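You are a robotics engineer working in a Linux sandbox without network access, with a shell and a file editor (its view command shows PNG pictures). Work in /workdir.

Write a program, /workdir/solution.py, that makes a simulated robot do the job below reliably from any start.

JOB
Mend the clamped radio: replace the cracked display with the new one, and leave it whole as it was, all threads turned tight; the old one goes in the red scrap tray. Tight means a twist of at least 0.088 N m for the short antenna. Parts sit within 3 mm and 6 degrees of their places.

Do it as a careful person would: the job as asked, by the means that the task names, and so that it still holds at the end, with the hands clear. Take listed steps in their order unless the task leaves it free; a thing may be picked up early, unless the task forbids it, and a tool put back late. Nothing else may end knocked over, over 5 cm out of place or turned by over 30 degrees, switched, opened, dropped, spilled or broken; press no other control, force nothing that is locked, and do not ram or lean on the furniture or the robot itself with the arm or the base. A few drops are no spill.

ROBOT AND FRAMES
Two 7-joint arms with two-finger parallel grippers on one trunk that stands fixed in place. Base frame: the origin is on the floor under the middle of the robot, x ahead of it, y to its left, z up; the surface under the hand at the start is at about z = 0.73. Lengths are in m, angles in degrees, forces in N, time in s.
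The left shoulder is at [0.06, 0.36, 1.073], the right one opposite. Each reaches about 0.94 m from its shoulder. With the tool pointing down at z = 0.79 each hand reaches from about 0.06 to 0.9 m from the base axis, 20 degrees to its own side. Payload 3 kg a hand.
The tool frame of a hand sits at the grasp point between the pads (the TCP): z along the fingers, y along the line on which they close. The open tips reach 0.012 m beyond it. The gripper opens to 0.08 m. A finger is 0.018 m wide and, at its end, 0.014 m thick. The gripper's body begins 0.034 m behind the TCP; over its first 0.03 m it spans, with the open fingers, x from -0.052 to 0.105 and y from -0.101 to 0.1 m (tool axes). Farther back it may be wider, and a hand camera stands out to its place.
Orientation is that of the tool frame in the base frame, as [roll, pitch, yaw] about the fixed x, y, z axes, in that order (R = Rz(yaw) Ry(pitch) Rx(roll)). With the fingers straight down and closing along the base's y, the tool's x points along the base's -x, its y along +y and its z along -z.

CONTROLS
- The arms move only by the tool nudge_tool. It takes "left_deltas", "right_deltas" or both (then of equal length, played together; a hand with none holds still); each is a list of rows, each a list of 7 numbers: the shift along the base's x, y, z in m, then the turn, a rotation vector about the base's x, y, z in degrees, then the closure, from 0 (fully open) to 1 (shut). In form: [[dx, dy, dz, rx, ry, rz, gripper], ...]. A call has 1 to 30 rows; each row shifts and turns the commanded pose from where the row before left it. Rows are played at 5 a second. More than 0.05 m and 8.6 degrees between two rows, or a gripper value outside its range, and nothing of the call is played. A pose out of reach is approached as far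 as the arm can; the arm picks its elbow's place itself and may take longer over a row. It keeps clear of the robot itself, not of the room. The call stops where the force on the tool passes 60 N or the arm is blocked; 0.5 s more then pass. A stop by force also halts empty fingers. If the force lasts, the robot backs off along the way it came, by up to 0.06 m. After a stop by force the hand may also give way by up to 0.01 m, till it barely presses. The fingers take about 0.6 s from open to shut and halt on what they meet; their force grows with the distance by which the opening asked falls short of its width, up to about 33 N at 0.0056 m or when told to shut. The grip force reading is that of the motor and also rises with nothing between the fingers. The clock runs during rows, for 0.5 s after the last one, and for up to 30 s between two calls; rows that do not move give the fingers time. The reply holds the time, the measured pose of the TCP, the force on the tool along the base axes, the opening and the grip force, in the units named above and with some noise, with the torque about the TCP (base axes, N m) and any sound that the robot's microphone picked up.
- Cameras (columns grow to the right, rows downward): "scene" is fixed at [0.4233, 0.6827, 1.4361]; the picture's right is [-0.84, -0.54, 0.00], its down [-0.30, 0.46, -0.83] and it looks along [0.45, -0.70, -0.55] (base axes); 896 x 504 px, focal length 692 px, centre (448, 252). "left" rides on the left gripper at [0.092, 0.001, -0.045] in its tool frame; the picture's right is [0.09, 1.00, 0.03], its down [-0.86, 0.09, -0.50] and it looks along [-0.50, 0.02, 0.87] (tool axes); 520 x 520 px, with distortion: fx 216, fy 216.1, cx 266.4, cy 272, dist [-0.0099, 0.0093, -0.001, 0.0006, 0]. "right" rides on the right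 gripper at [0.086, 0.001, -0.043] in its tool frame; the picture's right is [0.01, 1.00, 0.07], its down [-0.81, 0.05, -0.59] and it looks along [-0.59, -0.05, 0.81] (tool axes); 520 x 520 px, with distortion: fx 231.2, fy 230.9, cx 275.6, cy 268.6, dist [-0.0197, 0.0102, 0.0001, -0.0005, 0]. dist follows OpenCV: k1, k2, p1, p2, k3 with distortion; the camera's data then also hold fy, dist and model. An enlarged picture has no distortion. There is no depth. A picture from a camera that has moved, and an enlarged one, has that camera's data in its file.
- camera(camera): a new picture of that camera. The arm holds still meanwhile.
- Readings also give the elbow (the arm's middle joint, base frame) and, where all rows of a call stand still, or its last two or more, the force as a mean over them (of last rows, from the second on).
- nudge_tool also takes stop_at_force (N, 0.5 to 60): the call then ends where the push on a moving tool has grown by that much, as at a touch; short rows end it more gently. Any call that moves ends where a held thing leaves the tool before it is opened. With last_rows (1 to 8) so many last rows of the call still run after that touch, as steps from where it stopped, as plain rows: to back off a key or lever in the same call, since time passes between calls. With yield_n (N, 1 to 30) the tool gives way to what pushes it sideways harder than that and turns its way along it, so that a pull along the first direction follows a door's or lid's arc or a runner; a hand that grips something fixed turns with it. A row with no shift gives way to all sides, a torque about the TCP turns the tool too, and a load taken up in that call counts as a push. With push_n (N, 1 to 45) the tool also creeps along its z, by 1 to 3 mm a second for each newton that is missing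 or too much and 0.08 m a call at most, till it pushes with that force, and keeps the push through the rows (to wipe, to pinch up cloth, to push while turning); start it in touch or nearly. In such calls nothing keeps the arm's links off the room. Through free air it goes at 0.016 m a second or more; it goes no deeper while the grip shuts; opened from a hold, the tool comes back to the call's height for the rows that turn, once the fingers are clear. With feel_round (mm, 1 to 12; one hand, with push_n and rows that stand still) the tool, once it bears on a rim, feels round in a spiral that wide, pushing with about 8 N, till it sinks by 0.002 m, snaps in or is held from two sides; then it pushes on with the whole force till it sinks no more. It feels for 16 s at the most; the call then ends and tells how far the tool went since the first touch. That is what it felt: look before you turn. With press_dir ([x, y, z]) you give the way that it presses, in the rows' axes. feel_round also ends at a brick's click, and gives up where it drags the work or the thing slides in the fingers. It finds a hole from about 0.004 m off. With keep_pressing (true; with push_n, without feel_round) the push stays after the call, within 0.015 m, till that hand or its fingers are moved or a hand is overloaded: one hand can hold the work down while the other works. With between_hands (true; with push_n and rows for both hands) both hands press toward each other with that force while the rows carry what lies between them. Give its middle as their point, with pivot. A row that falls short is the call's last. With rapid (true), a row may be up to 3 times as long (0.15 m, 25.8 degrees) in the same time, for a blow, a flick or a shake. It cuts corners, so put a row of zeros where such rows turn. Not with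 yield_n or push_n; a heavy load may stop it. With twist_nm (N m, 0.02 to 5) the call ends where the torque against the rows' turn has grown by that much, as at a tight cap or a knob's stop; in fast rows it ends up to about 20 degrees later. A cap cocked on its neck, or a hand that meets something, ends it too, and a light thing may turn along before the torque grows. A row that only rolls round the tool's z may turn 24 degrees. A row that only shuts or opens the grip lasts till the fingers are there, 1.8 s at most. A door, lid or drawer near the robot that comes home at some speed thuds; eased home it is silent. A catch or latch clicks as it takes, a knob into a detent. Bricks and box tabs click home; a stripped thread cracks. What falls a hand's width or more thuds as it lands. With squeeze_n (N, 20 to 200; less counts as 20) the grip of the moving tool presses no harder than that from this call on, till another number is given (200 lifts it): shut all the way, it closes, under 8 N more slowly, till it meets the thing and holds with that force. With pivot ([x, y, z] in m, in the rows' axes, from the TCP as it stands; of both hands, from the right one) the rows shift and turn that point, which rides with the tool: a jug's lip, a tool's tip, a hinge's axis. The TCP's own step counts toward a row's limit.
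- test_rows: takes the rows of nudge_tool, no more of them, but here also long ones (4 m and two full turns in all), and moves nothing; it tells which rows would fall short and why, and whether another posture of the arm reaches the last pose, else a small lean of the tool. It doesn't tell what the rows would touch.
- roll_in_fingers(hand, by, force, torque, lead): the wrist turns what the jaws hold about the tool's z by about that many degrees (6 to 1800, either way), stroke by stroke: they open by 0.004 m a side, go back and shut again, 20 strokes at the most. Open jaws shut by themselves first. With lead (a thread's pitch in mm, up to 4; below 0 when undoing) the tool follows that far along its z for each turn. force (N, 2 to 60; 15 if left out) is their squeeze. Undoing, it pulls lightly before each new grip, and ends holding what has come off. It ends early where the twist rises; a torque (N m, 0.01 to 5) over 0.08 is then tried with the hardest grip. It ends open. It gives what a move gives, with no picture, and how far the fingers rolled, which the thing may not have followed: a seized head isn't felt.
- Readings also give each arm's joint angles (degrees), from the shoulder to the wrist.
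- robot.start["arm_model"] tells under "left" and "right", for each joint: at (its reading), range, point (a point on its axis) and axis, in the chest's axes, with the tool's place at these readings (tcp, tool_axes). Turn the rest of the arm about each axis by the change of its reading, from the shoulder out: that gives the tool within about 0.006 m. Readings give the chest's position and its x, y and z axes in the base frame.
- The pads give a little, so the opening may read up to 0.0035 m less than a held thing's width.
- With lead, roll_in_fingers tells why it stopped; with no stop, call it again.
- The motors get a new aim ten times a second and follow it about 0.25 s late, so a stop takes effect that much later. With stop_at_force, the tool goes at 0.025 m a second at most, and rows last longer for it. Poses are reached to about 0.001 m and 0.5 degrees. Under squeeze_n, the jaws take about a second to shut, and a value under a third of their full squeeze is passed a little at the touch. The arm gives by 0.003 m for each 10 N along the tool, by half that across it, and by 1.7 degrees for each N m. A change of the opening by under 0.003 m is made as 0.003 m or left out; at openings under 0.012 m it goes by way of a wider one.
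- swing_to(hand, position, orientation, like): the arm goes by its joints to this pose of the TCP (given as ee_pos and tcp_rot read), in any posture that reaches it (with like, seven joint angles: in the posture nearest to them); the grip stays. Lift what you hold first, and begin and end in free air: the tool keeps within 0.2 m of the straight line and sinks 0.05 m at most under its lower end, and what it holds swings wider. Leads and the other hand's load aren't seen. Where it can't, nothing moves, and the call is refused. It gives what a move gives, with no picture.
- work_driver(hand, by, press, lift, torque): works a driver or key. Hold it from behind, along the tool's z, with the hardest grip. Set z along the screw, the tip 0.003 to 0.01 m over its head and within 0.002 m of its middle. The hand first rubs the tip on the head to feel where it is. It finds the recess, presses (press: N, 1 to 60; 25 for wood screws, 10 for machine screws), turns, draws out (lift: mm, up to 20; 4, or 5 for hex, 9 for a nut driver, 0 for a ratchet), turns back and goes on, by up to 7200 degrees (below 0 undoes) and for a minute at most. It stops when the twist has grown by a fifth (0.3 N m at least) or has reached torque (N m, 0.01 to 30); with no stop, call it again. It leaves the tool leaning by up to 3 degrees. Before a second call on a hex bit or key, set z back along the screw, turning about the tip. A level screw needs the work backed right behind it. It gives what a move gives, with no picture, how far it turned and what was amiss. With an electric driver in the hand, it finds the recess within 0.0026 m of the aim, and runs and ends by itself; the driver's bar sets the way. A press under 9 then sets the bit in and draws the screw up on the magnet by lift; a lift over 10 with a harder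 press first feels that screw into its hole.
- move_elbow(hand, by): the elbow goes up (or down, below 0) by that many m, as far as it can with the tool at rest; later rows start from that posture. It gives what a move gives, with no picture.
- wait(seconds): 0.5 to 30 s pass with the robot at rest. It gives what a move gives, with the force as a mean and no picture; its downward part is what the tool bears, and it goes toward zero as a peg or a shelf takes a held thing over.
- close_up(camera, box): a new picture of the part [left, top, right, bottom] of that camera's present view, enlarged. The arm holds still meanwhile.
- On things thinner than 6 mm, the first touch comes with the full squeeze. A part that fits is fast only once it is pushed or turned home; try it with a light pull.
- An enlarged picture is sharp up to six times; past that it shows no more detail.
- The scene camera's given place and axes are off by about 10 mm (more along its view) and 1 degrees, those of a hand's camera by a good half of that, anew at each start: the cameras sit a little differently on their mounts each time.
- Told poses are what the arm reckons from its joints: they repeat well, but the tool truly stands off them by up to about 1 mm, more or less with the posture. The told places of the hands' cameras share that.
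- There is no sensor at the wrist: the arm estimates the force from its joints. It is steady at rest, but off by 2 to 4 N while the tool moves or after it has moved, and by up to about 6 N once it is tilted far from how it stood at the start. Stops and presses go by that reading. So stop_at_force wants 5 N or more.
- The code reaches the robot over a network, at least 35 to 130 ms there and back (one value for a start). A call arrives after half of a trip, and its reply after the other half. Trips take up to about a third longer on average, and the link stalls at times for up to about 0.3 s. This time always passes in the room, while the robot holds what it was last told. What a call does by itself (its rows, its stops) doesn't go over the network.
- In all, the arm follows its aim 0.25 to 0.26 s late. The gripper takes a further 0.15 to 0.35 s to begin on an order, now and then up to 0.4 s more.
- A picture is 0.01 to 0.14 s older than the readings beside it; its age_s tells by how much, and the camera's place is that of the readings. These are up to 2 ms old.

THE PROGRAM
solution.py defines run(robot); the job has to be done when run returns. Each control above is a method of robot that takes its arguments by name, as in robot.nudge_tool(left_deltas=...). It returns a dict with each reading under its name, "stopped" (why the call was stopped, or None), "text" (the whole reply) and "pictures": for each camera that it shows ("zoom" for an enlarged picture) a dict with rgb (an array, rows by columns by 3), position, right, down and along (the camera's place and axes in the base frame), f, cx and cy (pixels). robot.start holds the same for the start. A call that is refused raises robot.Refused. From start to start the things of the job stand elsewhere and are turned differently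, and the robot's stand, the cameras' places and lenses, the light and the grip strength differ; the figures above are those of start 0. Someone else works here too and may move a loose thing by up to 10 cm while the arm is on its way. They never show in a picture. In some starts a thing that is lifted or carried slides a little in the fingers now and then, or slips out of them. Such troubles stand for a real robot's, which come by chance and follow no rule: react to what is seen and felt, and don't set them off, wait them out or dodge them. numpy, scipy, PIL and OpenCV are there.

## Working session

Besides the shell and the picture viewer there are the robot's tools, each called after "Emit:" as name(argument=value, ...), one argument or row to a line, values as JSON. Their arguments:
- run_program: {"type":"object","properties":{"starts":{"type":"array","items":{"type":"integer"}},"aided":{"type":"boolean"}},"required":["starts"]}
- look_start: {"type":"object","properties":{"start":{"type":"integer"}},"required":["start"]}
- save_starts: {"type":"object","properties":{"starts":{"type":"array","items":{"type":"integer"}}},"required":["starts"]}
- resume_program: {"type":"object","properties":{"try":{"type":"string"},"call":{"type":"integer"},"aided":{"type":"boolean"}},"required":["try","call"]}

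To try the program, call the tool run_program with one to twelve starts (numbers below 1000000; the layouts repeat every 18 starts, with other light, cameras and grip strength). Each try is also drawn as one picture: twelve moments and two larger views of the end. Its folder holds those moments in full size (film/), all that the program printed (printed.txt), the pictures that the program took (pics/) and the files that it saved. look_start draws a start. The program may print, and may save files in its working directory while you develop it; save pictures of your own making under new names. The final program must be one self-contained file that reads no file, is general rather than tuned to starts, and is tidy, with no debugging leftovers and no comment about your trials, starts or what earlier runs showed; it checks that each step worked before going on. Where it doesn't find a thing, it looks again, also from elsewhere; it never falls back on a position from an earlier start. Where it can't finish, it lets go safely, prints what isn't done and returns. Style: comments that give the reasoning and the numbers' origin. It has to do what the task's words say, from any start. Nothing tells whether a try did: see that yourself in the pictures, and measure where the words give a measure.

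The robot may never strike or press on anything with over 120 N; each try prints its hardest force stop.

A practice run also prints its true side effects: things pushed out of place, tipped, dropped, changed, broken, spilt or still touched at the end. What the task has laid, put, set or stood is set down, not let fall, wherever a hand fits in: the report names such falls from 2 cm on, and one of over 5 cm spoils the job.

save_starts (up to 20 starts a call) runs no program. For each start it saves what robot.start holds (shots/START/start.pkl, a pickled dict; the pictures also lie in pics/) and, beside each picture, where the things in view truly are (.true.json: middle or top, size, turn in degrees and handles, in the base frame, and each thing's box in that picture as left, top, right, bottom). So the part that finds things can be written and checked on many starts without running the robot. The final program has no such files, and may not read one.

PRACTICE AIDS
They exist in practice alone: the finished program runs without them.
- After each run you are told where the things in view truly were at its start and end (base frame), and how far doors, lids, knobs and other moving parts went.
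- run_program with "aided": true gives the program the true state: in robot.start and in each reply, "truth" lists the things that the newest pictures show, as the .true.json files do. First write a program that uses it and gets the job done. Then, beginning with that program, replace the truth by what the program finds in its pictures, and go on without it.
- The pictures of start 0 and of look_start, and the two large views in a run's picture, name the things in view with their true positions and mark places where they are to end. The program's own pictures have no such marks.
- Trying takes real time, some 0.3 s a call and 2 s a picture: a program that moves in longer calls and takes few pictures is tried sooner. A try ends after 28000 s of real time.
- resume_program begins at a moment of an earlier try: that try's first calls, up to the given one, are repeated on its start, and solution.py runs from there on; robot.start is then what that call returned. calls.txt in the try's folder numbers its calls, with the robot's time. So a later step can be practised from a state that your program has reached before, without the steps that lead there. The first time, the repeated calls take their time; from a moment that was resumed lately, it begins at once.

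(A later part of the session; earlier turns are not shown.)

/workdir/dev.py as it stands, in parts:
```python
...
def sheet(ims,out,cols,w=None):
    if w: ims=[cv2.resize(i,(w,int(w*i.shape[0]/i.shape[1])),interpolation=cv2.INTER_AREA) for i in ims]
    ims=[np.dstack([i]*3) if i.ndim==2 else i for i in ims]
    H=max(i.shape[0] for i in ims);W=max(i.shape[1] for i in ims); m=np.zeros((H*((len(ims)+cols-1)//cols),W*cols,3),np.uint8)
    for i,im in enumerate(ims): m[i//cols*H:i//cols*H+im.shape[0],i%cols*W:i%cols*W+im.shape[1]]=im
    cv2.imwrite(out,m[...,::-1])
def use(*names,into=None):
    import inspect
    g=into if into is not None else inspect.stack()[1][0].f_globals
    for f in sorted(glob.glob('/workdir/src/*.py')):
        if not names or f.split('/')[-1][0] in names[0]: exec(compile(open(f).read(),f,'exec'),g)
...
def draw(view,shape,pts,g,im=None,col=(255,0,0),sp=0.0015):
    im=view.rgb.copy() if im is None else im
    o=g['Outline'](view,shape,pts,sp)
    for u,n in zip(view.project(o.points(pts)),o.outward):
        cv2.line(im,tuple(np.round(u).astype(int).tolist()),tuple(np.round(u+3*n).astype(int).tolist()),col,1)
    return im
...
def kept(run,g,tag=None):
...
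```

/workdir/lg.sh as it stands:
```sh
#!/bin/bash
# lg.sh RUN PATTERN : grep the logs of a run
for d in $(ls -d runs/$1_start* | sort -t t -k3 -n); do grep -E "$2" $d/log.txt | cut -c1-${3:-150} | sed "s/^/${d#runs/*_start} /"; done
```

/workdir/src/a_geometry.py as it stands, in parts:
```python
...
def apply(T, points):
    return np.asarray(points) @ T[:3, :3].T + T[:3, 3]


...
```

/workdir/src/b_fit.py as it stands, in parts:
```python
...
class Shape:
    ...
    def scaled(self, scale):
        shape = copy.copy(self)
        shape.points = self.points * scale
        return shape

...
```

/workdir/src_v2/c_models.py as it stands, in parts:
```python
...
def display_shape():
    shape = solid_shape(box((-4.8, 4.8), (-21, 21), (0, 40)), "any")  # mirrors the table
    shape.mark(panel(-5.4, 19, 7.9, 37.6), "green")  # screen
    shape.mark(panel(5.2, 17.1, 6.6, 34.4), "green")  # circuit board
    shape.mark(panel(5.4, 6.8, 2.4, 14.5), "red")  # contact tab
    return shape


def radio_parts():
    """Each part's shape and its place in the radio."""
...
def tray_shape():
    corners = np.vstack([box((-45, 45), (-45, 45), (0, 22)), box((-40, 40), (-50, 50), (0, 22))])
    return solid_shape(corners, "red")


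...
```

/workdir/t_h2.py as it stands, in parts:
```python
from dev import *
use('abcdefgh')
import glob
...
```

```bash
cd /workdir && ./lg.sh 026 'level|ways|locate|hold|untwist|set down|still|plan|slide|RECOVER|off |press|pick|guess' 120 | grep -v =====
```

```text
3   51.2 level 0.7259 1.0012
3   51.2 locate scrap tray 0.85 [ 0.5044 -0.0992  0.7259]
3   77.5   ways [0.73 0.56 0.53 0.51 0.39 0.37 0.42 0.32]
3   77.5 locate new display 0.73 [0.6811 0.1267 0.7259]
3  177.6 !! None it has come off its thread and is still held [0.6262 0.0725 0.9534]
3  179.8 hold antenna 0.7 [ 0.   0.  -1.6] [-0.  -0.1 -0. ]
3  179.8 plan antenna 5 0.0
3  186.0 hold antenna 0.72 [ 0.2634 -0.0255 -0.2595] [-0.  -0.1  0. ]
3  190.5 set down antenna 1.0
3  193.1 still antenna 0.93 [ 0.1769 -0.4299  0.    ] 0.0
3  204.3 hold volume knob 0.84 [-0.6  0.1  1.5] [-0.  0.  0.]
3  204.3 plan volume knob 17 0.0
3  208.7 hold volume knob 0.81 [ 0.019   0.0172 -0.0118] [-0.  0. -0.]
3  213.3 set down volume knob -1.4
3  215.7 still volume knob 0.87 [-1.6  2.6  0. ] 0.0
3  228.1 hold channel knob 0.96 [-1.0511  0.0848  1.133 ] [ 0. -0.  0.]
3  228.1 plan channel knob 16 0.0
3  231.2 RECOVER the channel knob is not where it should be
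3  261.8   ways [0.52 0.53 0.17 0.16 0.16 0.21]
3  261.8 locate channel knob 0.53 [0.5444 0.213  0.7329]
3  283.6 hold housing 0.82 [-0.0211  0.0885 -0.406 ] [-0.1 -0.  -0.1]
3  283.6 plan housing 7 0.0
3  288.1 hold housing 0.75 [ 0.0783  0.0463 -0.0232] [-0.  0. -0.]
3  292.7 set down housing 0.3
3  295.3 still housing 0.86 [-0.2796  0.0041  0.    ] 0.2
3  312.3 hold cracked display 0.97 [1.1541 0.0091 0.1882] [-0.2  1.1 -0.2]
3  312.3 plan cracked display 9 0.5
3  318.3 hold cracked display 0.98 [-0.2  0.   2.6] [ 0.2 -0.   0.2]
3  318.3 still scrap tray 0.78 [-7.9  0.1  0. ] 0.5
3  322.9 set down cracked display 0.2
3  325.3 still cracked display 0.95 [-0.9403  0.7451  0.    ] 0.2
3  325.3 pick new display left [0.6835 0.1298 0.7619] [  -0.    0. -127.]
3  333.4 still new display 0.96 [0.6732 0.7917 0.    ] 0.3
3  346.5 hold new display 1.0 [-0.4067  0.0063  0.1463] [0.  1.2 0.1]
3  354.8 slide new display [0. 0.] [ 0.2 -0.2  0.3]
3  358.1 still new display 0.81 [ 0.2228 -0.3466  0.    ] 0.5
3  358.1 pick housing left [0.651  0.2998 0.8349] [  0.  -0. -45.]
3  362.1 still housing 0.93 [0.243  0.0185 0.    ] 0.2
3  372.6 RECOVER the housing is not where it should be
3  410.0   ways [0.55 0.61 0.65 0.57]
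3  410.0   ways [0.35 0.32 0.34 0.35]
3  410.0 locate housing 0.65 [0.6223 0.2757 0.7561]
3  418.9 plan housing 61 2.9
3  418.9 pick housing left [0.7014 0.3508 0.7643] [  -0.    0. -137.]
3  424.2 still housing 0.5 [0.9436 0.8737 0.    ] 0.3
3  434.1 plan housing 6 2.0
3  440.7 hold housing 0.56 [0.508  0.0237 0.845 ] [0.1 0.2 0.1]
3  445.3 set down housing -0.4
3  447.9 still housing 0.72 [-0.4058  0.0041  0.    ] 0.1
3  447.9 pick housing left [0.451  0.2595 0.8349] [0. 0. 0.]
3  455.7 untwist [47.7, -6.9, -34.5] [23.9, -5.9, -9.9] 0.0003
3  456.7 still housing 0.86 [-0.2044 -0.4605  0.    ] 0.4
3  470.5 hold housing 0.83 [ 0.3243  0.0478 -0.4312] [-0.1 -0.1 -0.1]
3  483.9 slide housing [0. 0.] [0.6 0.  0.1]
3  487.7 still housing 0.73 [ 0.2726 -0.1461  0.    ] 0.5
3  493.3 untwist [0.4, -34.6, -27.9] [-18.8, -31.0, -10.1] 0.0003
3  493.3 plan channel knob 282 9.5
3  493.3 pick channel knob left [0.5344 0.2127 0.7409] [-1. 30.  2.]
3  498.2 still channel knob 0.86 [0.3 2.9 0. ] 1.7
3  506.6 plan channel knob 15 8.6
3  514.5 hold channel knob 0.88 [-2.9  0.1  0.5] [ 0.  0. -0.]
3  519.0 set down channel knob -1.7
3  521.3 still channel knob 0.86 [1.1 2.1 0. ] 0.9
3  526.6 plan channel knob 594 9.1
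3  526.6 pick channel knob left [0.5085 0.1077 0.7409] [  21.  -21. -135.]
3  532.3 still channel knob 0.87 [1.5 2.1 0. ] 0.3
3  538.4 plan channel knob 15 8.6
3  545.6 hold channel knob 0.88 [-0.2  0.1  2. ] [-0. -0.  0.]
3  549.8 set down channel knob 5.8
3  552.0 still channel knob 0.89 [-0.9595 -0.2042  0.    ] 0.2
3  555.9 plan channel knob 731 4.9
3  555.9 pick channel knob left [0.5592 0.2109 0.7409] [-10. -17. -30.]
3  560.5 roll guess [14.] -32 [1.8, 32.7, 23.3, 133.4, 64.9, -9.4, -76.7] [0.5592 0.2109 0.772 ]
3  560.5 still channel knob 0.71 [-1.1174 -0.5321  0.    ] 1.6
3  566.5 plan channel knob 21 4.4
3  572.4 roll guess [10.] -30 [110.6, 53.6, -65.0, 136.4, -6.2, 24.5, -75.2] [0.5047 0.1047 0.841 ]
3  574.2 untwist [110.6, 53.6, -65.0] [88.7, 32.1, -47.5] 0.0007
3  575.4 hold channel knob 0.33 [-3.   0.   2.2] [-0.   0.1 -0. ]
3  580.0 set down channel knob -4.1
3  582.4 still channel knob 0.68 [-3.3 -2.9  0. ] 0.0
3  582.4 pick channel knob left [0.5067 0.1068 0.7399] [ -0.   0. -45.]
3  588.8 still channel knob 0.94 [-1.5  0.1  0. ] 0.0
3  599.3 hold channel knob 0.95 [-2.4  0.1  1.4] [-0. -0. -0.]
3  604.0 slide channel knob [0. 0.] [ 0.  -0.6  1.4]
3  614.8 press channel knob 48 1.4 4.4
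3  615.5 still channel knob 0.94 [-0.1694  0.6258  0.    ] 0.0
3  615.5 pick volume knob left [0.4887 0.1821 0.7399] [  0.   0. -60.]
3  619.3 still volume knob 0.91 [ 0.0716 -0.3176  0.    ] 0.0
3  633.3 hold volume knob 0.79 [-3.   0.1  1.7] [-0.  0.  0.]
3  637.9 slide volume knob [0. 0.] [ 0.2 -0.   1.1]
3  648.6 press volume knob 48 1.4 3.4
3  649.4 still volume knob 0.69 [-0.1  1.4  0. ] 0.0
3  649.4 pick antenna left [0.5095 0.3097 0.7913] [  0.  -0. -45.]
3  654.1 untwist [38.7, 4.3, -31.7] [9.3, 3.5, -2.8] 0.0002
3  655.1 still antenna 0.72 [ 0.7424 -1.0247  0.    ] 0.0
3  671.3 hold antenna 0.43 [ 0.1259 -0.0746 -0.7616] [ 0.1 -0.  -0. ]
3  676.9 slide antenna [0. 0.] [0.3 0.7 2.2]
3  764.8 still antenna 0.73 [0.9131 0.794  0.    ] 0.0
5   53.7 level 0.7244 0.9276
5   53.7 locate scrap tray 0.58 [ 0.8143 -0.031   0.7244]
5   81.5   ways [0.66 0.59 0.47 0.52 0.35 0.35 0.34 0.32]
5   81.5 locate new display 0.66 [ 0.7302 -0.0493  0.7244]
5  196.5 !! None it has come off its thread and is still held [0.7242 0.0861 0.9349]
5  198.5 hold antenna 0.61 [ 0.4573  0.0637 -1.1286] [-0. -0. -0.]
5  198.5 plan antenna 6 0.0
5  205.1 hold antenna 0.69 [ 0.1915  0.0307 -0.0791] [-0.  -0.1 -0. ]
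5  210.0 set down antenna 0.7
5  212.6 still antenna 0.85 [-0.105  -0.4356  0.    ] 0.0
5  224.2 hold volume knob 0.83 [-1.9  0.1  1.6] [-0.  0.  0.]
5  224.2 plan volume knob 16 0.0
5  228.9 hold volume knob 0.69 [-0.1413 -0.0499  0.103 ] [-0. -0. -0.]
5  233.8 set down volume knob -1.6
5  236.2 still volume knob 0.87 [-1.5  2.6  0. ] 0.0
5  249.8 hold channel knob 0.96 [-1.0162  0.0521  0.9941] [0. 0. 0.]
5  249.8 plan channel knob 16 0.0
5  254.1 hold channel knob 0.92 [-0.5307  0.005   0.1992] [0. 0. 0.]
5  258.9 set down channel knob -1.2
5  261.2 still channel knob 0.88 [-1.5  2.2  0. ] 0.0
5  282.1 hold housing 0.77 [ 0.3798 -0.2934  0.0165] [ 0.2 -0.2 -0.3]
5  282.1 plan housing 7 0.0
5  286.6 hold housing 0.8 [ 0.0852  0.0011 -0.0317] [-0.  -0.  -0.1]
5  291.8 set down housing 0.1
5  294.3 still housing 0.93 [-0.3899 -0.2182  0.    ] 0.3
5  310.9 hold cracked display 0.96 [ 1.3 -0.   0.3] [0.1 0.2 0.2]
5  310.9 plan cracked display 9 7.2
5  314.9 hold cracked display 0.95 [-0.2074  0.0022  0.1432] [-0.   0.2  0.1]
5  314.9 still scrap tray 0.87 [-1.3 -2.4  0. ] 0.2
5  320.1 set down cracked display 0.4
5  322.4 still cracked display 0.94 [3.7 1.2 0. ] 0.4
5  329.4 untwist [1.8, -34.9, -29.1] [-18.0, -31.0, -10.8] 0.0005
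5  329.4 plan new display 139 2.0
5  329.4 pick new display right [ 0.7302 -0.0493  0.7575] [ 0.  0. 93.]
5  342.9 still new display 0.84 [-2.3  0.2  0. ] 0.2
5  351.5 plan new display 10 0.5
5  356.0 hold new display 0.92 [-0.2802 -0.007   0.5026] [ 0.  -0.3 -0.1]
5  361.2 set down new display -0.4
5  363.9 still new display 0.88 [-1.3 -0.4  0. ] 0.1
5  370.2 untwist [-1.3, -34.1, -26.6] [-19.4, -31.0, -9.6] 0.0005
5  370.2 pick new display left [0.5507 0.0748 0.7575] [  0.  -0. -90.]
5  374.8 still new display 0.96 [-0.4853  0.1577  0.    ] 0.1
5  386.8 hold new display 1.0 [-0.0003 -0.0437  0.1072] [ 0.1  0.5 -0. ]
5  395.0 slide new display [0. 0.] [ 0.6 -0.1  0.1]
5  398.8 still new display 0.7 [0.4449 0.0744 0.    ] 0.2
5  398.8 pick housing left [0.7609 0.2599 0.8245] [  0.  -0. -60.]
5  402.8 still housing 0.93 [-0.0666 -0.0634  0.    ] 0.3
5  415.7 hold housing 0.81 [ 0.3252 -0.0882  0.1692] [-0.  -0.  -0.5]
5  428.8 slide housing [0. 0.] [ 1.   0.5 -0.2]
5  432.8 still housing 0.83 [0.5811 0.6425 0.    ] 0.3
5  432.8 pick channel knob left [0.5904 0.1491 0.7384] [  0.  -0. -60.]
5  436.8 still channel knob 0.92 [-1.7  2.4  0. ] 0.0
5  449.6 hold channel knob 0.88 [0.6688 0.1062 0.9016] [-0.  0. -0.]
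5  455.6 slide channel knob [0. 0.] [0.5 0.  1.3]
5  467.1 press channel knob 48 0.8 4.3
5  468.0 still channel knob 0.95 [0.1067 0.5078 0.    ] 0.0
5  468.0 pick volume knob left [0.6188 0.2222 0.7384] [ -0.   0. -60.]
5  471.9 still volume knob 0.9 [-0.1359  0.1919  0.    ] 0.0
5  486.6 hold volume knob 0.85 [-2.9  0.1  0.7] [-0. -0.  0.]
5  491.4 slide volume knob [0. 0.] [0.1 0.1 1.4]
5  502.9 press volume knob 48 1.4 3.6
5  504.0 still volume knob 0.67 [-0.142   1.0582  0.    ] 0.0
5  504.0 pick antenna left [0.6591 0.3399 0.7834] [ -0.  -0. -45.]
5  508.2 still antenna 0.86 [ 0.2901 -0.3959  0.    ] 0.0
5  521.9 hold antenna 0.44 [ 1.4 -0.1 -1. ] [ 0.1  0.  -0. ]
5  526.4 slide antenna [0. 0.] [0.3 0.3 2.6]
5  639.4 still antenna 0.81 [-0.5898  0.2675  0.    ] 0.0
```

Emit:
run_program(
  starts=[37,38,42,43,46,47,48,49,50,51,52,53],
)

```text
start 37: the program ran to its end; ended at 626 s after 299 calls; force stops 0; side effects: none; picture: runs/027_start37/film.png
truly, at the start (base frame, m): new display middle [0.761, 0.015, 0.743], turned 4.0 degrees; radio housing middle [0.71, 0.104, 0.818], turned -82.0 degrees; channel knob middle [0.717, 0.103, 0.889], turned -82.0 degrees; volume knob middle [0.72, 0.084, 0.888], turned -82.0 degrees; short antenna middle [0.714, 0.126, 0.922], turned -82.0 degrees; cracked display middle [0.703, 0.103, 0.848], turned -82.0 degrees; red scrap tray top [0.536, 0.047, 0.726], turned -78.0 degrees; tube cap middle [0.509, 0.363, 0.733], turned 145.0 degrees; brush cap middle [0.51, 0.437, 0.743], turned 134.0 degrees; swab tube middle [0.67, 0.397, 0.759], turned -134.0 degrees; scrap tray middle [0.536, 0.047, 0.734], turned -78.0 degrees; dusting brush middle [0.636, 0.458, 0.765], turned -129.0 degrees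; bottle cap middle [0.53, 0.5, 0.736], turned 128.0 degrees
truly, at the end (base frame, m): new display middle [0.702, 0.102, 0.848], turned -82.0 degrees; radio housing middle [0.71, 0.104, 0.817], turned -82.0 degrees; channel knob middle [0.717, 0.103, 0.889], turned -81.0 degrees; volume knob middle [0.72, 0.084, 0.888], turned -82.0 degrees; short antenna middle [0.714, 0.126, 0.922], turned 102.0 degrees; cracked display middle [0.537, 0.047, 0.747], turned -120.0 degrees; red scrap tray top [0.538, 0.047, 0.726], turned -78.0 degrees; bottle cap middle [0.53, 0.5, 0.736], turned 128.0 degrees; brush cap middle [0.51, 0.437, 0.743], turned 134.0 degrees; dusting brush middle [0.636, 0.458, 0.765], turned -129.0 degrees; cleaning caddy middle [0.587, 0.643, 0.736], turned -88.0 degrees; tube cap middle [0.509, 0.363, 0.733], turned 145.0 degrees
The radio is mended.

start 38: the program ran to its end; ended at 601 s after 304 calls; force stops 0; side effects: none; picture: runs/027_start38/film.png
truly, at the start (base frame, m): new display middle [0.654, 0.005, 0.733], turned -175.0 degrees; radio housing middle [0.627, 0.117, 0.802], turned -90.0 degrees; channel knob middle [0.634, 0.115, 0.867], turned -90.0 degrees; volume knob middle [0.634, 0.097, 0.865], turned -90.0 degrees; short antenna middle [0.634, 0.137, 0.897], turned -90.0 degrees; cracked display middle [0.62, 0.117, 0.829], turned -90.0 degrees; red scrap tray top [0.529, -0.051, 0.719], turned 100.0 degrees; scrap tray middle [0.529, -0.051, 0.726], turned 100.0 degrees; swab tube middle [0.644, 0.419, 0.751], turned -77.0 degrees; brush cap middle [0.556, 0.435, 0.736], turned 85.0 degrees; antenna holder middle [0.758, 0.3, 0.726], turned -94.0 degrees; dusting brush middle [0.613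, 0.524, 0.757], turned -50.0 degrees; display holder middle [0.735, -0.104, 0.722], turned 48.0 degrees; air blower middle [0.763, 0.477, 0.769], turned -106.0 degrees; tube cap middle [0.511, 0.463, 0.725], turned 73.0 degrees; cleaner bottle middle [0.778, 0.538, 0.761], turned -87.0 degrees
truly, at the end (base frame, m): new display middle [0.621, 0.117, 0.829], turned -89.0 degrees; radio housing middle [0.627, 0.118, 0.802], turned -89.0 degrees; channel knob middle [0.634, 0.115, 0.867], turned -89.0 degrees; volume knob middle [0.634, 0.097, 0.865], turned -90.0 degrees; short antenna middle [0.634, 0.137, 0.897], turned -147.0 degrees; cracked display middle [0.528, -0.052, 0.737], turned 150.0 degrees; red scrap tray top [0.53, -0.051, 0.719], turned 100.0 degrees; battery pocket middle [0.566, -0.53, 0.762], turned -125.0 degrees; dusting brush middle [0.613, 0.524, 0.757], turned -50.0 degrees; battery pocket middle [0.634, -0.529, 0.762], turned -118.0 degrees; tube cap middle [0.511, 0.463, 0.725], turned 73.0 degrees; brush cap middle [0.556, 0.435, 0.736], turned 85.0 degrees; cleaning caddy middle [0.558, 0.662, 0.729], turned -90.0 degrees; swab tube middle [0.644, 0.419, 0.751], turned -77.0 degrees
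The radio is mended.

start 42: the program ran to its end; ended at 608 s after 273 calls; force stops 0; side effects: none; picture: runs/027_start42/film.png
truly, at the start (base frame, m): 
truly, at the end (base frame, m): new display middle [0.558, 0.053, 0.839], turned -91.0 degrees; radio housing middle [0.564, 0.054, 0.809], turned -91.0 degrees; channel knob middle [0.571, 0.052, 0.879], turned -91.0 degrees; volume knob middle [0.57, 0.034, 0.877], turned -91.0 degrees; short antenna middle [0.571, 0.073, 0.911], turned -117.0 degrees; cracked display middle [0.468, -0.017, 0.74], turned 164.0 degrees; red scrap tray top [0.467, -0.016, 0.721], turned -180.0 degrees; dusting brush middle [0.508, 0.49, 0.754], turned -78.0 degrees; battery pocket middle [0.538, -0.574, 0.75], turned -34.0 degrees; brush cap middle [0.46, 0.456, 0.735], turned 136.0 degrees; battery pocket middle [0.61, -0.598, 0.75], turned -96.0 degrees; cleaning caddy middle [0.501, 0.675, 0.729], turned -84.0 degrees; swab tube middle [0.613, 0.453, 0.749], turned -51.0 degrees; tube cap middle [0.392, 0.369, 0.726], turned 67.0 degrees; cleaner bottle middle [0.689, 0.475, 0.758], turned -91.0 degrees
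The radio is mended.

start 43: the program ran to its end; ended at 2564 s after 2175 calls; force stops 0; side effects: kit blower tipped; kit blower was pushed out of place; picture: runs/027_start43/film.png
truly, at the start (base frame, m): new display middle [0.624, -0.07, 0.712], turned 46.0 degrees; radio housing middle [0.599, 0.111, 0.786], turned -96.0 degrees; channel knob middle [0.605, 0.108, 0.857], turned -96.0 degrees; volume knob middle [0.604, 0.09, 0.856], turned -96.0 degrees; short antenna middle [0.607, 0.13, 0.89], turned -96.0 degrees; cracked display middle [0.592, 0.111, 0.816], turned -96.0 degrees; red scrap tray top [0.483, -0.071, 0.696], turned 98.0 degrees; brush cap middle [0.576, 0.473, 0.712], turned 138.0 degrees; air blower middle [0.719, 0.448, 0.744], turned -151.0 degrees; tube cap middle [0.445, 0.473, 0.702], turned 73.0 degrees; swab tube middle [0.652, 0.53, 0.727], turned -141.0 degrees; antenna holder middle [0.774, 0.329, 0.704], turned -95.0 degrees
truly, at the end (base frame, m): new display middle [0.592, 0.112, 0.816], turned -95.0 degrees; radio housing middle [0.71, 0.398, 0.711], turned 142.0 degrees; channel knob middle [0.45, 0.17, 0.702], turned -70.0 degrees; volume knob middle [0.481, 0.241, 0.701], turned -61.0 degrees; short antenna middle [0.501, 0.37, 0.735], turned -15.0 degrees; cracked display middle [0.484, -0.071, 0.716], turned 60.0 degrees; red scrap tray top [0.483, -0.071, 0.696], turned 98.0 degrees; battery pocket middle [0.444, -0.538, 0.762], turned -40.0 degrees; battery pocket middle [0.536, -0.485, 0.762], turned -77.0 degrees; bottle cap middle [0.472, 0.582, 0.704], turned 60.0 degrees; tube cap middle [0.445, 0.473, 0.702], turned 73.0 degrees; brush cap middle [0.576, 0.473, 0.712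], turned 138.0 degrees; charger cover middle [0.724, -0.576, 0.783], turned -109.0 degrees; dusting brush middle [0.629, 0.622, 0.732], turned -146.0 degrees; swab tube middle [0.652, 0.53, 0.727], turned -141.0 degrees
Stopped: the housing does not go on, also after trying again. Not done: fit the housing; fit the channel knob; fit the volume knob; fit the antenna; take the hands away

start 46: the program ran to its end; ended at 522 s after 303 calls; force stops 0; side effects: kit swabs tipped; kit blower tipped; kit blower was pushed out of place; kit swabs was pushed out of place; picture: runs/027_start46/film.png
truly, at the start (base frame, m): new display middle [0.69, 0.045, 0.712], turned 107.0 degrees; radio housing middle [0.614, 0.153, 0.782], turned -79.0 degrees; channel knob middle [0.62, 0.152, 0.848], turned -79.0 degrees; volume knob middle [0.624, 0.134, 0.847], turned -79.0 degrees; short antenna middle [0.616, 0.174, 0.879], turned -79.0 degrees; cracked display middle [0.606, 0.151, 0.81], turned -79.0 degrees; red scrap tray top [0.62, -0.059, 0.697], turned -76.0 degrees; swab tube middle [0.521, 0.463, 0.728], turned -107.0 degrees; air blower middle [0.624, 0.497, 0.746], turned -65.0 degrees; brush cap middle [0.444, 0.478, 0.713], turned 99.0 degrees; scrap tray middle [0.62, -0.059, 0.704], turned -76.0 degrees; battery pocket middle [0.695, -0.453, 0.761], turned -71.0 degrees; display holder middle [0.77, -0.043, 0.701], turned 49.0 degrees; dusting brush middle [0.532, 0.592, 0.734], turned -69.0 degrees
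truly, at the end (base frame, m): new display middle [0.607, 0.151, 0.81], turned -79.0 degrees; radio housing middle [0.734, 0.186, 0.713], turned -19.0 degrees; channel knob middle [0.489, 0.18, 0.702], turned -46.0 degrees; volume knob middle [0.459, 0.25, 0.701], turned -80.0 degrees; short antenna middle [0.45, 0.379, 0.734], turned -64.0 degrees; cracked display middle [0.623, -0.059, 0.716], turned -121.0 degrees; red scrap tray top [0.62, -0.059, 0.697], turned -76.0 degrees; dusting brush middle [0.532, 0.592, 0.734], turned -69.0 degrees; brush cap middle [0.444, 0.478, 0.713], turned 99.0 degrees; bottle cap middle [0.422, 0.59, 0.706], turned 48.0 degrees; swab tube middle [0.5, 0.51, 0.707], turned -154.0 degrees; cleaner bottle middle [0.603, 0.628, 0.738], turned -126.0 degrees; tube cap middle [0.346, 0.509, 0.703], turned 155.0 degrees; air blower middle [0.61, 0.55, 0.717], turned -41.0 degrees; battery pocket middle [0.695, -0.453, 0.761], turned -71.0 degrees
Stopped: the housing is not where it should be, also after trying again. Not done: fit the housing; fit the channel knob; fit the volume knob; fit the antenna; take the hands away

start 47: the program ran to its end; ended at 457 s after 229 calls; force stops 0; side effects: mend display is still touched; picture: runs/027_start47/film.png
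truly, at the start (base frame, m): new display middle [0.573, -0.166, 0.71], turned -69.0 degrees; radio housing middle [0.581, 0.016, 0.787], turned -84.0 degrees; channel knob middle [0.588, 0.015, 0.86], turned -84.0 degrees; volume knob middle [0.59, -0.004, 0.859], turned -84.0 degrees; short antenna middle [0.586, 0.037, 0.894], turned -84.0 degrees; cracked display middle [0.574, 0.016, 0.818], turned -84.0 degrees; red scrap tray top [0.698, -0.069, 0.693], turned -176.0 degrees; swab tube middle [0.541, 0.325, 0.724], turned -111.0 degrees
truly, at the end (base frame, m): new display middle [0.372, -0.001, 0.705], turned -90.0 degrees; radio housing middle [0.59, 0.209, 0.752], turned -150.0 degrees; channel knob middle [0.509, 0.15, 0.7], turned -30.0 degrees; volume knob middle [0.44, 0.121, 0.698], turned -76.0 degrees; short antenna middle [0.481, 0.248, 0.734], turned 119.0 degrees; cracked display middle [0.701, -0.068, 0.714], turned 45.0 degrees; red scrap tray top [0.699, -0.07, 0.693], turned -176.0 degrees; tube cap middle [0.409, 0.308, 0.699], turned 109.0 degrees; scrap tray middle [0.699, -0.07, 0.7], turned -176.0 degrees; swab tube middle [0.541, 0.325, 0.724], turned -111.0 degrees; battery pocket middle [0.558, -0.621, 0.749], turned -85.0 degrees; display holder middle [0.728, -0.196, 0.697], turned 12.0 degrees; battery pocket middle [0.653, -0.547, 0.749], turned -85.0 degrees
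Stopped: the place for the new display is not free, also after trying again. Not done: fit the new display; fit the housing; fit the channel knob; fit the volume knob; fit the antenna; take the hands away

start 48: the program ran to its end; ended at 687 s after 380 calls; force stops 0; side effects: none; picture: runs/027_start48/film.png
truly, at the start (base frame, m): new display middle [0.615, 0.037, 0.705], turned 120.0 degrees; radio housing middle [0.751, 0.077, 0.776], turned -79.0 degrees; channel knob middle [0.759, 0.077, 0.844], turned -79.0 degrees; volume knob middle [0.762, 0.057, 0.842], turned -79.0 degrees; short antenna middle [0.754, 0.099, 0.875], turned -79.0 degrees; cracked display middle [0.744, 0.076, 0.805], turned -79.0 degrees; red scrap tray top [0.679, -0.081, 0.69], turned 81.0 degrees; swab tube middle [0.688, 0.38, 0.721], turned -43.0 degrees; tube cap middle [0.54, 0.354, 0.696], turned 91.0 degrees; air blower middle [0.777, 0.385, 0.739], turned -46.0 degrees; scrap tray middle [0.679, -0.081, 0.697], turned 81.0 degrees; brush cap middle [0.643, 0.458, 0.706], turned 47.0 degrees; bottle cap middle [0.521, 0.447, 0.698], turned 88.0 degrees; dusting brush middle [0.696, 0.488, 0.727], turned -64.0 degrees; antenna holder middle [0.845, 0.293, 0.697], turned -80.0 degrees
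truly, at the end (base frame, m): new display middle [0.744, 0.076, 0.805], turned -79.0 degrees; radio housing middle [0.751, 0.077, 0.776], turned -79.0 degrees; channel knob middle [0.759, 0.077, 0.844], turned -78.0 degrees; volume knob middle [0.762, 0.057, 0.842], turned 37.0 degrees; short antenna middle [0.754, 0.099, 0.875], turned 139.0 degrees; cracked display middle [0.68, -0.08, 0.709], turned -135.0 degrees; red scrap tray top [0.679, -0.081, 0.69], turned 81.0 degrees; bottle cap middle [0.521, 0.447, 0.698], turned 88.0 degrees; cleaning caddy middle [0.561, 0.629, 0.699], turned -82.0 degrees
The radio is mended.

start 49: the program ran to its end; ended at 551 s after 267 calls; force stops 0; side effects: none; picture: runs/027_start49/film.png
truly, at the start (base frame, m): 
truly, at the end (base frame, m): new display middle [0.594, 0.047, 0.793], turned -96.0 degrees; radio housing middle [0.601, 0.047, 0.765], turned -95.0 degrees; channel knob middle [0.607, 0.045, 0.831], turned -95.0 degrees; volume knob middle [0.606, 0.027, 0.83], turned -96.0 degrees; short antenna middle [0.609, 0.066, 0.862], turned -164.0 degrees; cracked display middle [0.704, 0.009, 0.699], turned 105.0 degrees; red scrap tray top [0.706, 0.01, 0.68], turned 68.0 degrees; battery pocket middle [0.456, -0.512, 0.745], turned -125.0 degrees; battery pocket middle [0.58, -0.491, 0.745], turned -70.0 degrees; dusting brush middle [0.561, 0.453, 0.713], turned -109.0 degrees; bottle cap middle [0.507, 0.455, 0.688], turned 92.0 degrees
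The radio is mended.

start 50: the program ran to its end; ended at 656 s after 319 calls; force stops 0; side effects: none; picture: runs/027_start50/film.png
truly, at the start (base frame, m): new display middle [0.518, 0.131, 0.745], turned 100.0 degrees; radio housing middle [0.683, 0.19, 0.816], turned -81.0 degrees; channel knob middle [0.689, 0.189, 0.884], turned -81.0 degrees; volume knob middle [0.692, 0.17, 0.882], turned -81.0 degrees; short antenna middle [0.686, 0.21, 0.915], turned -81.0 degrees; cracked display middle [0.675, 0.188, 0.845], turned -81.0 degrees; red scrap tray top [0.593, -0.013, 0.73], turned -64.0 degrees; scrap tray middle [0.593, -0.013, 0.737], turned -64.0 degrees; display holder middle [0.763, 0.031, 0.733], turned 43.0 degrees
truly, at the end (base frame, m): new display middle [0.675, 0.188, 0.845], turned -81.0 degrees; radio housing middle [0.682, 0.189, 0.816], turned -81.0 degrees; channel knob middle [0.689, 0.189, 0.884], turned -81.0 degrees; volume knob middle [0.692, 0.17, 0.882], turned -81.0 degrees; short antenna middle [0.686, 0.21, 0.915], turned -107.0 degrees; cracked display middle [0.593, -0.013, 0.749], turned 75.0 degrees; red scrap tray top [0.593, -0.013, 0.73], turned -64.0 degrees; tube cap middle [0.436, 0.543, 0.736], turned 133.0 degrees; brush cap middle [0.566, 0.581, 0.745], turned 137.0 degrees; dusting brush middle [0.596, 0.651, 0.765], turned -45.0 degrees; swab tube middle [0.604, 0.489, 0.76], turned -65.0 degrees; cleaner bottle middle [0.674, 0.639, 0.769], turned -102.0 degrees
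The radio is mended.

start 51: the program ran to its end; ended at 681 s after 376 calls; force stops 0; side effects: none; picture: runs/027_start51/film.png
truly, at the start (base frame, m): new display middle [0.695, 0.033, 0.749], turned 153.0 degrees; radio housing middle [0.648, -0.088, 0.822], turned -103.0 degrees; channel knob middle [0.654, -0.091, 0.891], turned -103.0 degrees; volume knob middle [0.65, -0.109, 0.889], turned -103.0 degrees; short antenna middle [0.659, -0.07, 0.922], turned -103.0 degrees; cracked display middle [0.642, -0.087, 0.851], turned -103.0 degrees; red scrap tray top [0.556, -0.252, 0.734], turned 92.0 degrees; brush cap middle [0.673, 0.227, 0.748], turned 118.0 degrees; scrap tray middle [0.556, -0.252, 0.741], turned 92.0 degrees
truly, at the end (base frame, m): new display middle [0.642, -0.087, 0.851], turned -103.0 degrees; radio housing middle [0.649, -0.088, 0.822], turned -103.0 degrees; channel knob middle [0.654, -0.091, 0.891], turned -103.0 degrees; volume knob middle [0.65, -0.109, 0.889], turned -102.0 degrees; short antenna middle [0.659, -0.07, 0.923], turned 46.0 degrees; cracked display middle [0.556, -0.251, 0.753], turned -46.0 degrees; red scrap tray top [0.556, -0.253, 0.734], turned 92.0 degrees; battery pocket middle [0.431, -0.673, 0.747], turned -55.0 degrees; battery pocket middle [0.577, -0.645, 0.747], turned -118.0 degrees; bottle cap middle [0.576, 0.369, 0.741], turned 41.0 degrees
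The radio is mended.

start 52: the program ran to its end; ended at 666 s after 310 calls; force stops 0; side effects: none; picture: runs/027_start52/film.png
truly, at the start (base frame, m): new display middle [0.746, -0.036, 0.726], turned -175.0 degrees; radio housing middle [0.633, 0.082, 0.802], turned -82.0 degrees; channel knob middle [0.64, 0.081, 0.874], turned -82.0 degrees; volume knob middle [0.643, 0.063, 0.873], turned -82.0 degrees; short antenna middle [0.637, 0.103, 0.907], turned -82.0 degrees; cracked display middle [0.626, 0.081, 0.833], turned -82.0 degrees; red scrap tray top [0.611, -0.077, 0.71], turned -143.0 degrees; swab tube middle [0.61, 0.424, 0.741], turned -122.0 degrees; scrap tray middle [0.611, -0.077, 0.717], turned -143.0 degrees; air blower middle [0.746, 0.423, 0.759], turned -58.0 degrees; brush cap middle [0.536, 0.436, 0.726], turned 137.0 degrees; antenna holder middle [0.755, 0.353, 0.718], turned -99.0 degrees; display holder middle [0.804, -0.11, 0.714], turned 43.0 degrees; leaflet middle [0.938, 0.142, 0.84], turned -78.0 degrees
truly, at the end (base frame, m): new display middle [0.625, 0.082, 0.833], turned -82.0 degrees; radio housing middle [0.632, 0.083, 0.802], turned -81.0 degrees; channel knob middle [0.64, 0.081, 0.874], turned -82.0 degrees; volume knob middle [0.643, 0.063, 0.873], turned -82.0 degrees; short antenna middle [0.637, 0.103, 0.907], turned -101.0 degrees; cracked display middle [0.611, -0.075, 0.73], turned 75.0 degrees; red scrap tray top [0.611, -0.077, 0.71], turned -143.0 degrees; dusting brush middle [0.579, 0.553, 0.746], turned -141.0 degrees; bottle cap middle [0.447, 0.554, 0.718], turned 107.0 degrees; tube cap middle [0.403, 0.477, 0.716], turned 148.0 degrees; battery pocket middle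 [0.638, -0.496, 0.759], turned -96.0 degrees; brush cap middle [0.536, 0.436, 0.726], turned 137.0 degrees; cleaner bottle middle [0.65, 0.569, 0.75], turned -106.0 degrees; swab tube middle [0.61, 0.424, 0.741], turned -122.0 degrees; cleaning caddy middle [0.481, 0.713, 0.719], turned -85.0 degrees
The radio is mended.

start 53: the program ran to its end; ended at 753 s after 440 calls; force stops 0; side effects: none; picture: runs/027_start53/film.png
truly, at the start (base frame, m): new display middle [0.784, -0.168, 0.713], turned 126.0 degrees; radio housing middle [0.652, -0.011, 0.789], turned -94.0 degrees; channel knob middle [0.658, -0.013, 0.861], turned -94.0 degrees; volume knob middle [0.657, -0.032, 0.859], turned -94.0 degrees; short antenna middle [0.66, 0.009, 0.894], turned -94.0 degrees; cracked display middle [0.644, -0.01, 0.819], turned -94.0 degrees; red scrap tray top [0.535, -0.182, 0.697], turned -107.0 degrees; display holder middle [0.755, -0.251, 0.701], turned 175.0 degrees; scrap tray middle [0.535, -0.182, 0.705], turned -107.0 degrees; swab tube middle [0.65, 0.348, 0.725], turned -130.0 degrees
truly, at the end (base frame, m): new display middle [0.645, -0.011, 0.819], turned -94.0 degrees; radio housing middle [0.653, -0.011, 0.789], turned -93.0 degrees; channel knob middle [0.658, -0.013, 0.861], turned -81.0 degrees; volume knob middle [0.657, -0.032, 0.859], turned -92.0 degrees; short antenna middle [0.66, 0.009, 0.894], turned 138.0 degrees; cracked display middle [0.538, -0.183, 0.717], turned -150.0 degrees; red scrap tray top [0.535, -0.182, 0.697], turned -107.0 degrees; battery pocket middle [0.514, -0.596, 0.761], turned -119.0 degrees; battery pocket middle [0.581, -0.611, 0.761], turned -86.0 degrees; tube cap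 middle [0.489, 0.43, 0.702], turned 98.0 degrees; bottle cap middle [0.596, 0.497, 0.705], turned 49.0 degrees; charger cover middle [0.721, -0.667, 0.782], turned -96.0 degrees
The radio is mended.
```

```bash
cd /workdir; ./lg.sh 027 'RECOVER|thud|left the tool|locate [^s]|seat' 140 | grep -v "^4[36] .*RECOVER the housing does" | awk '!($2<100)'
```

```text
43  375.2 !! thud stopped in row 6 (left hand): the held thing left the tool; the commanded pose is now the  [0.6207 0.3101 0.9984]
43  375.2 RECOVER the housing is not where it should be
43  412.2 locate housing 0.62 [0.7587 0.4256 0.7115]
43 2561.2 !! thud, thud stopped in row 8 (left hand): the held thing left the tool; the commanded pose is now the  [0.619  0.3046 0.995 ]
46  295.3 RECOVER the cracked display is not where it should be
46  308.5 seat cracked display 0.67 [-0.7 -0.1  1.2]
46  386.0 !! thud stopped in row 12 (left hand): the held thing left the tool; the commanded pose is now the [0.5988 0.2193 0.9744]
46  386.0 RECOVER the housing is not where it should be
46  418.2 locate housing 0.86 [0.6288 0.3936 0.7129]
46  473.2 RECOVER the left hand did not get where it was sent
46  477.0 RECOVER the left hand did not get where it was sent
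46  485.8 RECOVER the place for the housing is not free
46  493.6 RECOVER the place for the housing is not free
46  502.2 RECOVER the place for the housing is not free
46  511.2 RECOVER the place for the housing is not free
46  518.3 !! thud stopped in row 30 (left hand): the held thing left the tool; the commanded pose is now the [0.6452 0.2843 0.9274]
47  365.5 RECOVER the place for the new display is not free
47  385.8 RECOVER the place for the new display is not free
47  395.5 RECOVER the place for the new display is not free
47  404.9 RECOVER the place for the new display is not free
47  416.3 RECOVER the place for the new display is not free
47  426.6 RECOVER the place for the new display is not free
47  436.1 RECOVER the place for the new display is not free
48  420.7 RECOVER the channel knob has slid in the fingers
48  477.9 RECOVER the volume knob is not where it should be
48  507.4 locate volume knob 0.52 [0.6465 0.1236 0.6857]
50  115.4 locate new display 0.63 [0.5189 0.1309 0.7263]
51  317.2 !! thud stopped in row 9 (left hand): the held thing left the tool; the commanded pose is now the  [0.6852 0.0134 0.965 ]
51  317.2 RECOVER the new display is not where it should be
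51  353.6 locate new display 0.65 [0.6909 0.0275 0.7299]
51  373.8 !! None stopped in row 4 (left hand): the held thing left the tool; the commanded pose is now the  [0.6915 0.0302 0.8965]
51  373.8 RECOVER the new display is not where it should be
51  410.8 locate new display 0.61 [0.6896 0.0274 0.7299]
52  320.5 RECOVER the cracked display is not where it should be
52  332.4 seat cracked display 0.71 [0.0689 0.9112 0.1664]
53  194.3 !! thud stopped in row 21 (left hand): the held thing left the tool; the commanded pose is now the [0.5506 0.2495 0.9732]
53  194.3 RECOVER the antenna is not where it should be
53  223.8 locate antenna 0.8 [0.5498 0.2569 0.6935]
53  422.1 !! thud stopped in row 9 (left hand): the held thing left the tool; the commanded pose is now the  [0.6637 0.1376 1.0039]
53  422.1 RECOVER the housing is not where it should be
53  459.0 locate housing 0.75 [0.6197 0.1328 0.7242]
53  536.3 RECOVER the channel knob is not where it should be
53  565.9 locate channel knob 0.9 [0.5659 0.118  0.6935]
```

```bash
cd /workdir && awk '$1>360 && $1<560' runs/027_start43/log.txt | cut -c1-150 | head -40; echo; awk '$1>285 && $1<312' runs/027_start46/log.txt | cut -c1-150;  awk '$1>410 && $1<495' runs/027_start46/log.txt | cut -c1-170; echo; awk '$1>325 && $1<390' runs/027_start47/log.txt | cut -c1-170; awk '$1>310 && $1<345' runs/027_start52/log.txt | cut -c1-170
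```

```text
 360.7 still new display 0.79 [0.5165 0.0095 0.    ] 0.1
 360.7 ===== fit the housing
 360.7 pick housing left [0.6206 0.3103 0.8006] [  0.  -0. -45.]
 364.4 still housing 0.95 [-0.3341  0.4354  0.    ] 0.1
 372.0 close housing 0.059 0.0593 [-0.5 -1.7  0.3]
 375.2 !! thud stopped in row 6 (left hand): the held thing left the tool; the commanded pose is now the  [0.6207 0.3101 0.9984]
 375.2 RECOVER the housing is not where it should be
 412.2   ways [0.62 0.59 0.53 0.54]
 412.2   candidate housing 0.62 5 [0.7587 0.4256 0.7115] [-0.7628 -0.6466  0.    ] 40
 412.2   candidate housing 0.25 5 [0.6849 0.3611 0.8126] [-0.  0. -1.] 40
 412.2   candidate housing 0.24 5 [0.7408 0.2916 0.7219] [-0.6574  0.7535  0.    ] -139
 412.2   candidate housing 0.09 5 [0.7806 0.3293 0.7115] [-0.5125  0.8587  0.    ] -59
 412.2   candidate housing 0.29 5 [0.6627 0.3541 0.7115] [0.7602 0.6497 0.    ] -139
 412.2 locate housing 0.62 [0.7587 0.4256 0.7115]
 422.4 untwist [-1.1, -34.2, -26.6] [-19.2, -30.8, -9.7] 0.0003
 422.4 plan housing 66 2.2
 422.4 pick housing left [0.6761 0.3556 0.7115] [ 6. -8. 40.]
 426.4 still housing 0.64 [-0.7175 -0.4629  0.    ] 0.0
 434.1 close housing 0.0592 0.0593 [-0.5 -2.2  0.6]
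 435.3 plan housing 8 2.0
 435.3 placing housing left [0.5904 0.3002 0.8006] [-40.  69.  30.]
 439.2 hold housing 0.54 [-2.2 -0.2  1.2] [ 0.1 -0.3  0.2]
 443.7 set down housing -0.7
 446.1 still housing 0.6 [ 0.0423 -0.1127  0.    ] 0.2
 446.1 pick housing left [0.5895 0.2994 0.8006] [ 0. -0. 30.]
 449.7 still housing 0.68 [-0.1876 -0.1152  0.    ] 0.0
 455.9 close housing 0.059 0.0593 [-0.1 -0.6  1.2]
 461.1 hold housing 0.64 [-0.126 -0.139  0.248] [ 0.1  0.8 -0.1]
 465.1 slide housing [0. 0.] [  0.6  -0.5 132.2]
 469.4 slide housing [ 0.4 -0.7] [  0.4  -0.6 131.8]
 473.6 slide housing [0.8 0. ] [  1.1  -0.3 132.3]
 478.0 slide housing [-0.4 -0.7] [ -0.5  -1.  132.1]
 482.4 slide housing [ 0.8 -1.4] [  1.1  -1.6 132. ]
 486.8 slide housing [ 1.4 -0.8] [  2.3  -0.7 131.9]
 491.0 slide housing [-0.  -1.6] [  0.1  -2.3 131.7]
 493.0 hold housing 0.65 [ 0.3196  0.0529 -0.1684] [-0.1  0.3  0. ]
 497.0 slide housing [0. 0.] [ -0.2   0.1 132.3]
 501.3 slide housing [-0.8  0. ] [ -0.5   0.3 132.1]
 505.6 slide housing [-0.4  0.7] [ -0.4   0.4 132.1]
 509.9 slide housing [0.4 0.7] [  0.8   0.8 131.9]

 294.0 close cracked display 0.0519 0.042 [ 0.7 -1.9  1. ]
 295.3 RECOVER the cracked display is not where it should be
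 301.8 untwist [49.5, 9.4, -25.3] [25.1, 8.3, 0.0] 0.0009
 308.5 seat cracked display 0.67 [-0.7 -0.1  1.2]
 418.2   ways [0.86 0.8  0.66 0.81]
 418.2   candidate housing 0.86 4 [0.6288 0.3936 0.7129] [-0.5774  0.8165  0.    ] -55
 418.2   ways [0.38 0.35 0.3  0.29]
 418.2   candidate housing 0.38 5 [0.5431 0.3685 0.7129] [0.8169 0.5768 0.    ] -145
 418.2   ways [0.57 0.5  0.47 0.54]
 418.2   candidate housing 0.57 5 [0.6312 0.3898 0.7129] [-0.5768  0.8169  0.    ] -55
 418.2   ways [0.38 0.36 0.31 0.39]
 418.2   candidate housing 0.39 5 [0.6523 0.3597 0.7129] [-0.5753  0.818   0.    ] -235
 418.2   ways [0.52 0.55 0.52 0.48]
 418.2   candidate housing 0.55 4 [0.6214 0.4042 0.7129] [-0.5777  0.8163 -0.    ] -55
 418.2 locate housing 0.86 [0.6288 0.3936 0.7129]
 428.3 untwist [9.2, -37.8, -35.9] [-15.4, -31.4, -13.4] 0.0004
 428.3 plan housing 7 10.0
 428.3 pick housing left [0.596  0.44   0.7129] [ 16.  12. -55.]
 432.9 still housing 0.75 [-1.1185  0.3553  0.    ] 0.1
 440.0 close housing 0.0602 0.06 [-2.   0.2  0.6]
 441.2 plan housing 3 8.4
 441.2 placing housing left [0.53   0.32   0.7139] [ 20.  -0. -90.]
 444.6 hold housing 0.73 [ 0.1652 -0.0678 -0.0897] [-0.  -0.1  0. ]
 449.1 set down housing -0.3
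 451.4 still housing 0.75 [0.2615 0.7649 0.    ] 0.2
 455.6 plan housing 61 5.0
 455.6 pick housing left [0.5302 0.3199 0.7129] [-20.   0. -90.]
 461.0 still housing 0.77 [ 0.4434 -0.3195  0.    ] 0.3
 467.2 close housing 0.0602 0.06 [-1.8  1.1  1.2]
 468.3 plan housing 8 3.3
 468.3 placing housing left [0.5801 0.4399 0.7502] [ 49.  49. -45.]
 473.2 !! None stopped in row 21 (left hand): the arm was blocked; the commanded pose is now the measured [0.5805 0.4406 0.7894]
 473.2 roll guess [21.] -5 [44.0, 70.8, -49.1, 88.2, 1.8, 89.2, -49.9] [0.5801 0.4399 0.7852]
 473.2 off 0.004244634948525003 2.3488305872015514 [44.0, 70.8, -49.1, 88.2, 1.8, 89.2, -49.9] [-0.7  0.4 -0.2]
 473.2 RECOVER the left hand did not get where it was sent
 473.2 plan housing 8 1.5
 473.2 placing housing left [0.5302 0.32   0.7502] [-0. 70. -0.]
 477.0 off 0.006082011885977501 0.7327580628152051 [33.6, 69.7, -42.7, 76.2, 29.5, 120.2, -19.5] [-1.   2.8 12.6]
 477.0 RECOVER the left hand did not get where it was sent
 477.0 plan housing 8 1.5
 477.0 placing housing left [0.5302 0.32   0.7502] [-0. 70. -0.]
 480.2 untwist [33.5, 70.1, -42.5] [8.9, 59.3, -7.5] 0.0004
 480.2 hold housing 0.48 [-6.   0.   5.9] [ 0.1 15.3 -0.1]
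 480.2 plan housing 8 1.0
 480.2 placing housing left [0.5713 0.3492 0.7586] [ 27.  47. -30.]
 483.3 hold housing 0.47 [ 0.1177  0.0011 -0.0801] [ 0.   0.  -0.1]
 485.8 set down housing 29.0
 485.8 RECOVER the place for the housing is not free
 485.8 plan housing 8 1.6
 485.8 placing housing left [0.4004 0.3085 0.7584] [ 53.  14. -75.]
 491.2 hold housing 0.47 [ 0.9492 -0.0121 -0.6227] [-0.1  0.   0.1]
 493.6 set down housing 30.3
 493.6 RECOVER the place for the housing is not free
 493.6 plan housing 8 1.8
 493.6 placing housing left [0.78   0.6084 0.7573] [ 55.   0. -90.]

 328.3 plan new display 767 11.8
 328.3 pick new display left [ 0.5744 -0.1647  0.7102] [  17.  -47. -160.]
 335.9 untwist [-101.2, -61.2, 146.2] [-101.2, -61.2, 146.2] 0.0014
 337.1 still new display 0.91 [-1.2 -1.6  0. ] 1.3
 343.9 close new display 0.042 0.0418 [ 1.3  0.6 -1.5]
 345.1 plan new display 9 10.4
 345.1 placing new display left [ 0.4604 -0.0404  0.6993] [-18. -18. -45.]
 352.1 roll guess [45.] -27 [-81.2, -41.9, 134.1, 125.6, 98.1, 19.3, -71.7] [ 0.4604 -0.0404  0.8098]
 352.1 untwist [-81.2, -41.9, 134.1] [-81.2, -41.9, 134.1] 0.0011
 353.5 hold new display 0.99 [ 6.1  0.  -7.5] [ 0.  -9.2 -0. ]
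 353.5 plan new display 10 10.2
 353.5 placing new display left [ 0.4115 -0.0677  0.693 ] [  5.  19. 165.]
 360.3 untwist [-96.7, -40.5, 141.8] [-96.7, -40.5, 141.8] 0.0002
 361.6 hold new display 0.99 [ 0.0878  0.     -0.0561] [-0. -0.  0.]
 365.5 set down new display 10.7
 365.5 RECOVER the place for the new display is not free
 365.5 plan new display 10 10.4
 365.5 placing new display left [0.4463 0.0237 0.693 ] [-14. -14. -45.]
 372.3 roll guess [37.] -26 [-73.1, -39.1, 123.1, 135.7, 93.2, 25.9, -71.1] [0.4463 0.0237 0.8237]
 380.3 untwist [-73.1, -39.1, 123.1] [58.8, 21.9, -8.0] 0.0005
 381.7 hold new display 0.97 [-0.0969 -0.      0.0568] [ 0.1  0.  -0.1]
 385.8 set down new display 10.9
 385.8 RECOVER the place for the new display is not free
 385.8 plan new display 10 10.0
 385.8 placing new display left [ 0.4338 -0.1862  0.693 ] [ -14.   14. -135.]
 318.2 close cracked display 0.0462 0.0422 [ 2.2 -4.9 -1. ]
 320.5 RECOVER the cracked display is not where it should be
 332.4 seat cracked display 0.71 [0.0689 0.9112 0.1664]
 344.4 close cracked display 0.0416 0.0422 [ 0.22  0.54 -0.77]
```

```bash
cd /workdir && grep -E "ways|locate new" runs/027_start47/log.txt; cat > t_v.py <<'E'
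from dev import *
use('abcdefgh')
import sys
ims=[]; A=sys.argv[1:]
for run,t0,t1 in zip(A[::3],A[1::3],A[2::3]):
  for t,c,x in kept(run if '/' in run else 'runs/'+run.replace('_','_start'),globals()):
    if t in('still','hold') and float(t0)<=c<=float(t1):
        name,pts,T,v=x
        sh={**{k:s for k,(s,_) in radio_parts().items()},'new display':display_shape(),'scrap tray':tray_shape()}[name]
        sh=sh.scaled(np.ptp(pts,axis=0)/sh.size)
        im=draw(v,sh,apply(T,sh.points),globals())
        im=cv2.resize(im,(400,400),interpolation=cv2.INTER_AREA); cv2.putText(im,f'{run[-2:]} {t} {c:.0f} {name}',(5,20),0,0.6,(255,255,0),2); ims.append(im)
sheet(ims[:12],'/tmp/v.png',4)
E
python t_v.py 027_43 420 447 027_46 460 484 027_47 330 362
```

```text
  81.5   ways [0.57 0.6  0.49 0.54 0.51 0.53 0.5  0.46]
  81.5 locate new display 0.6 [ 0.5744 -0.1647  0.731 ]
```

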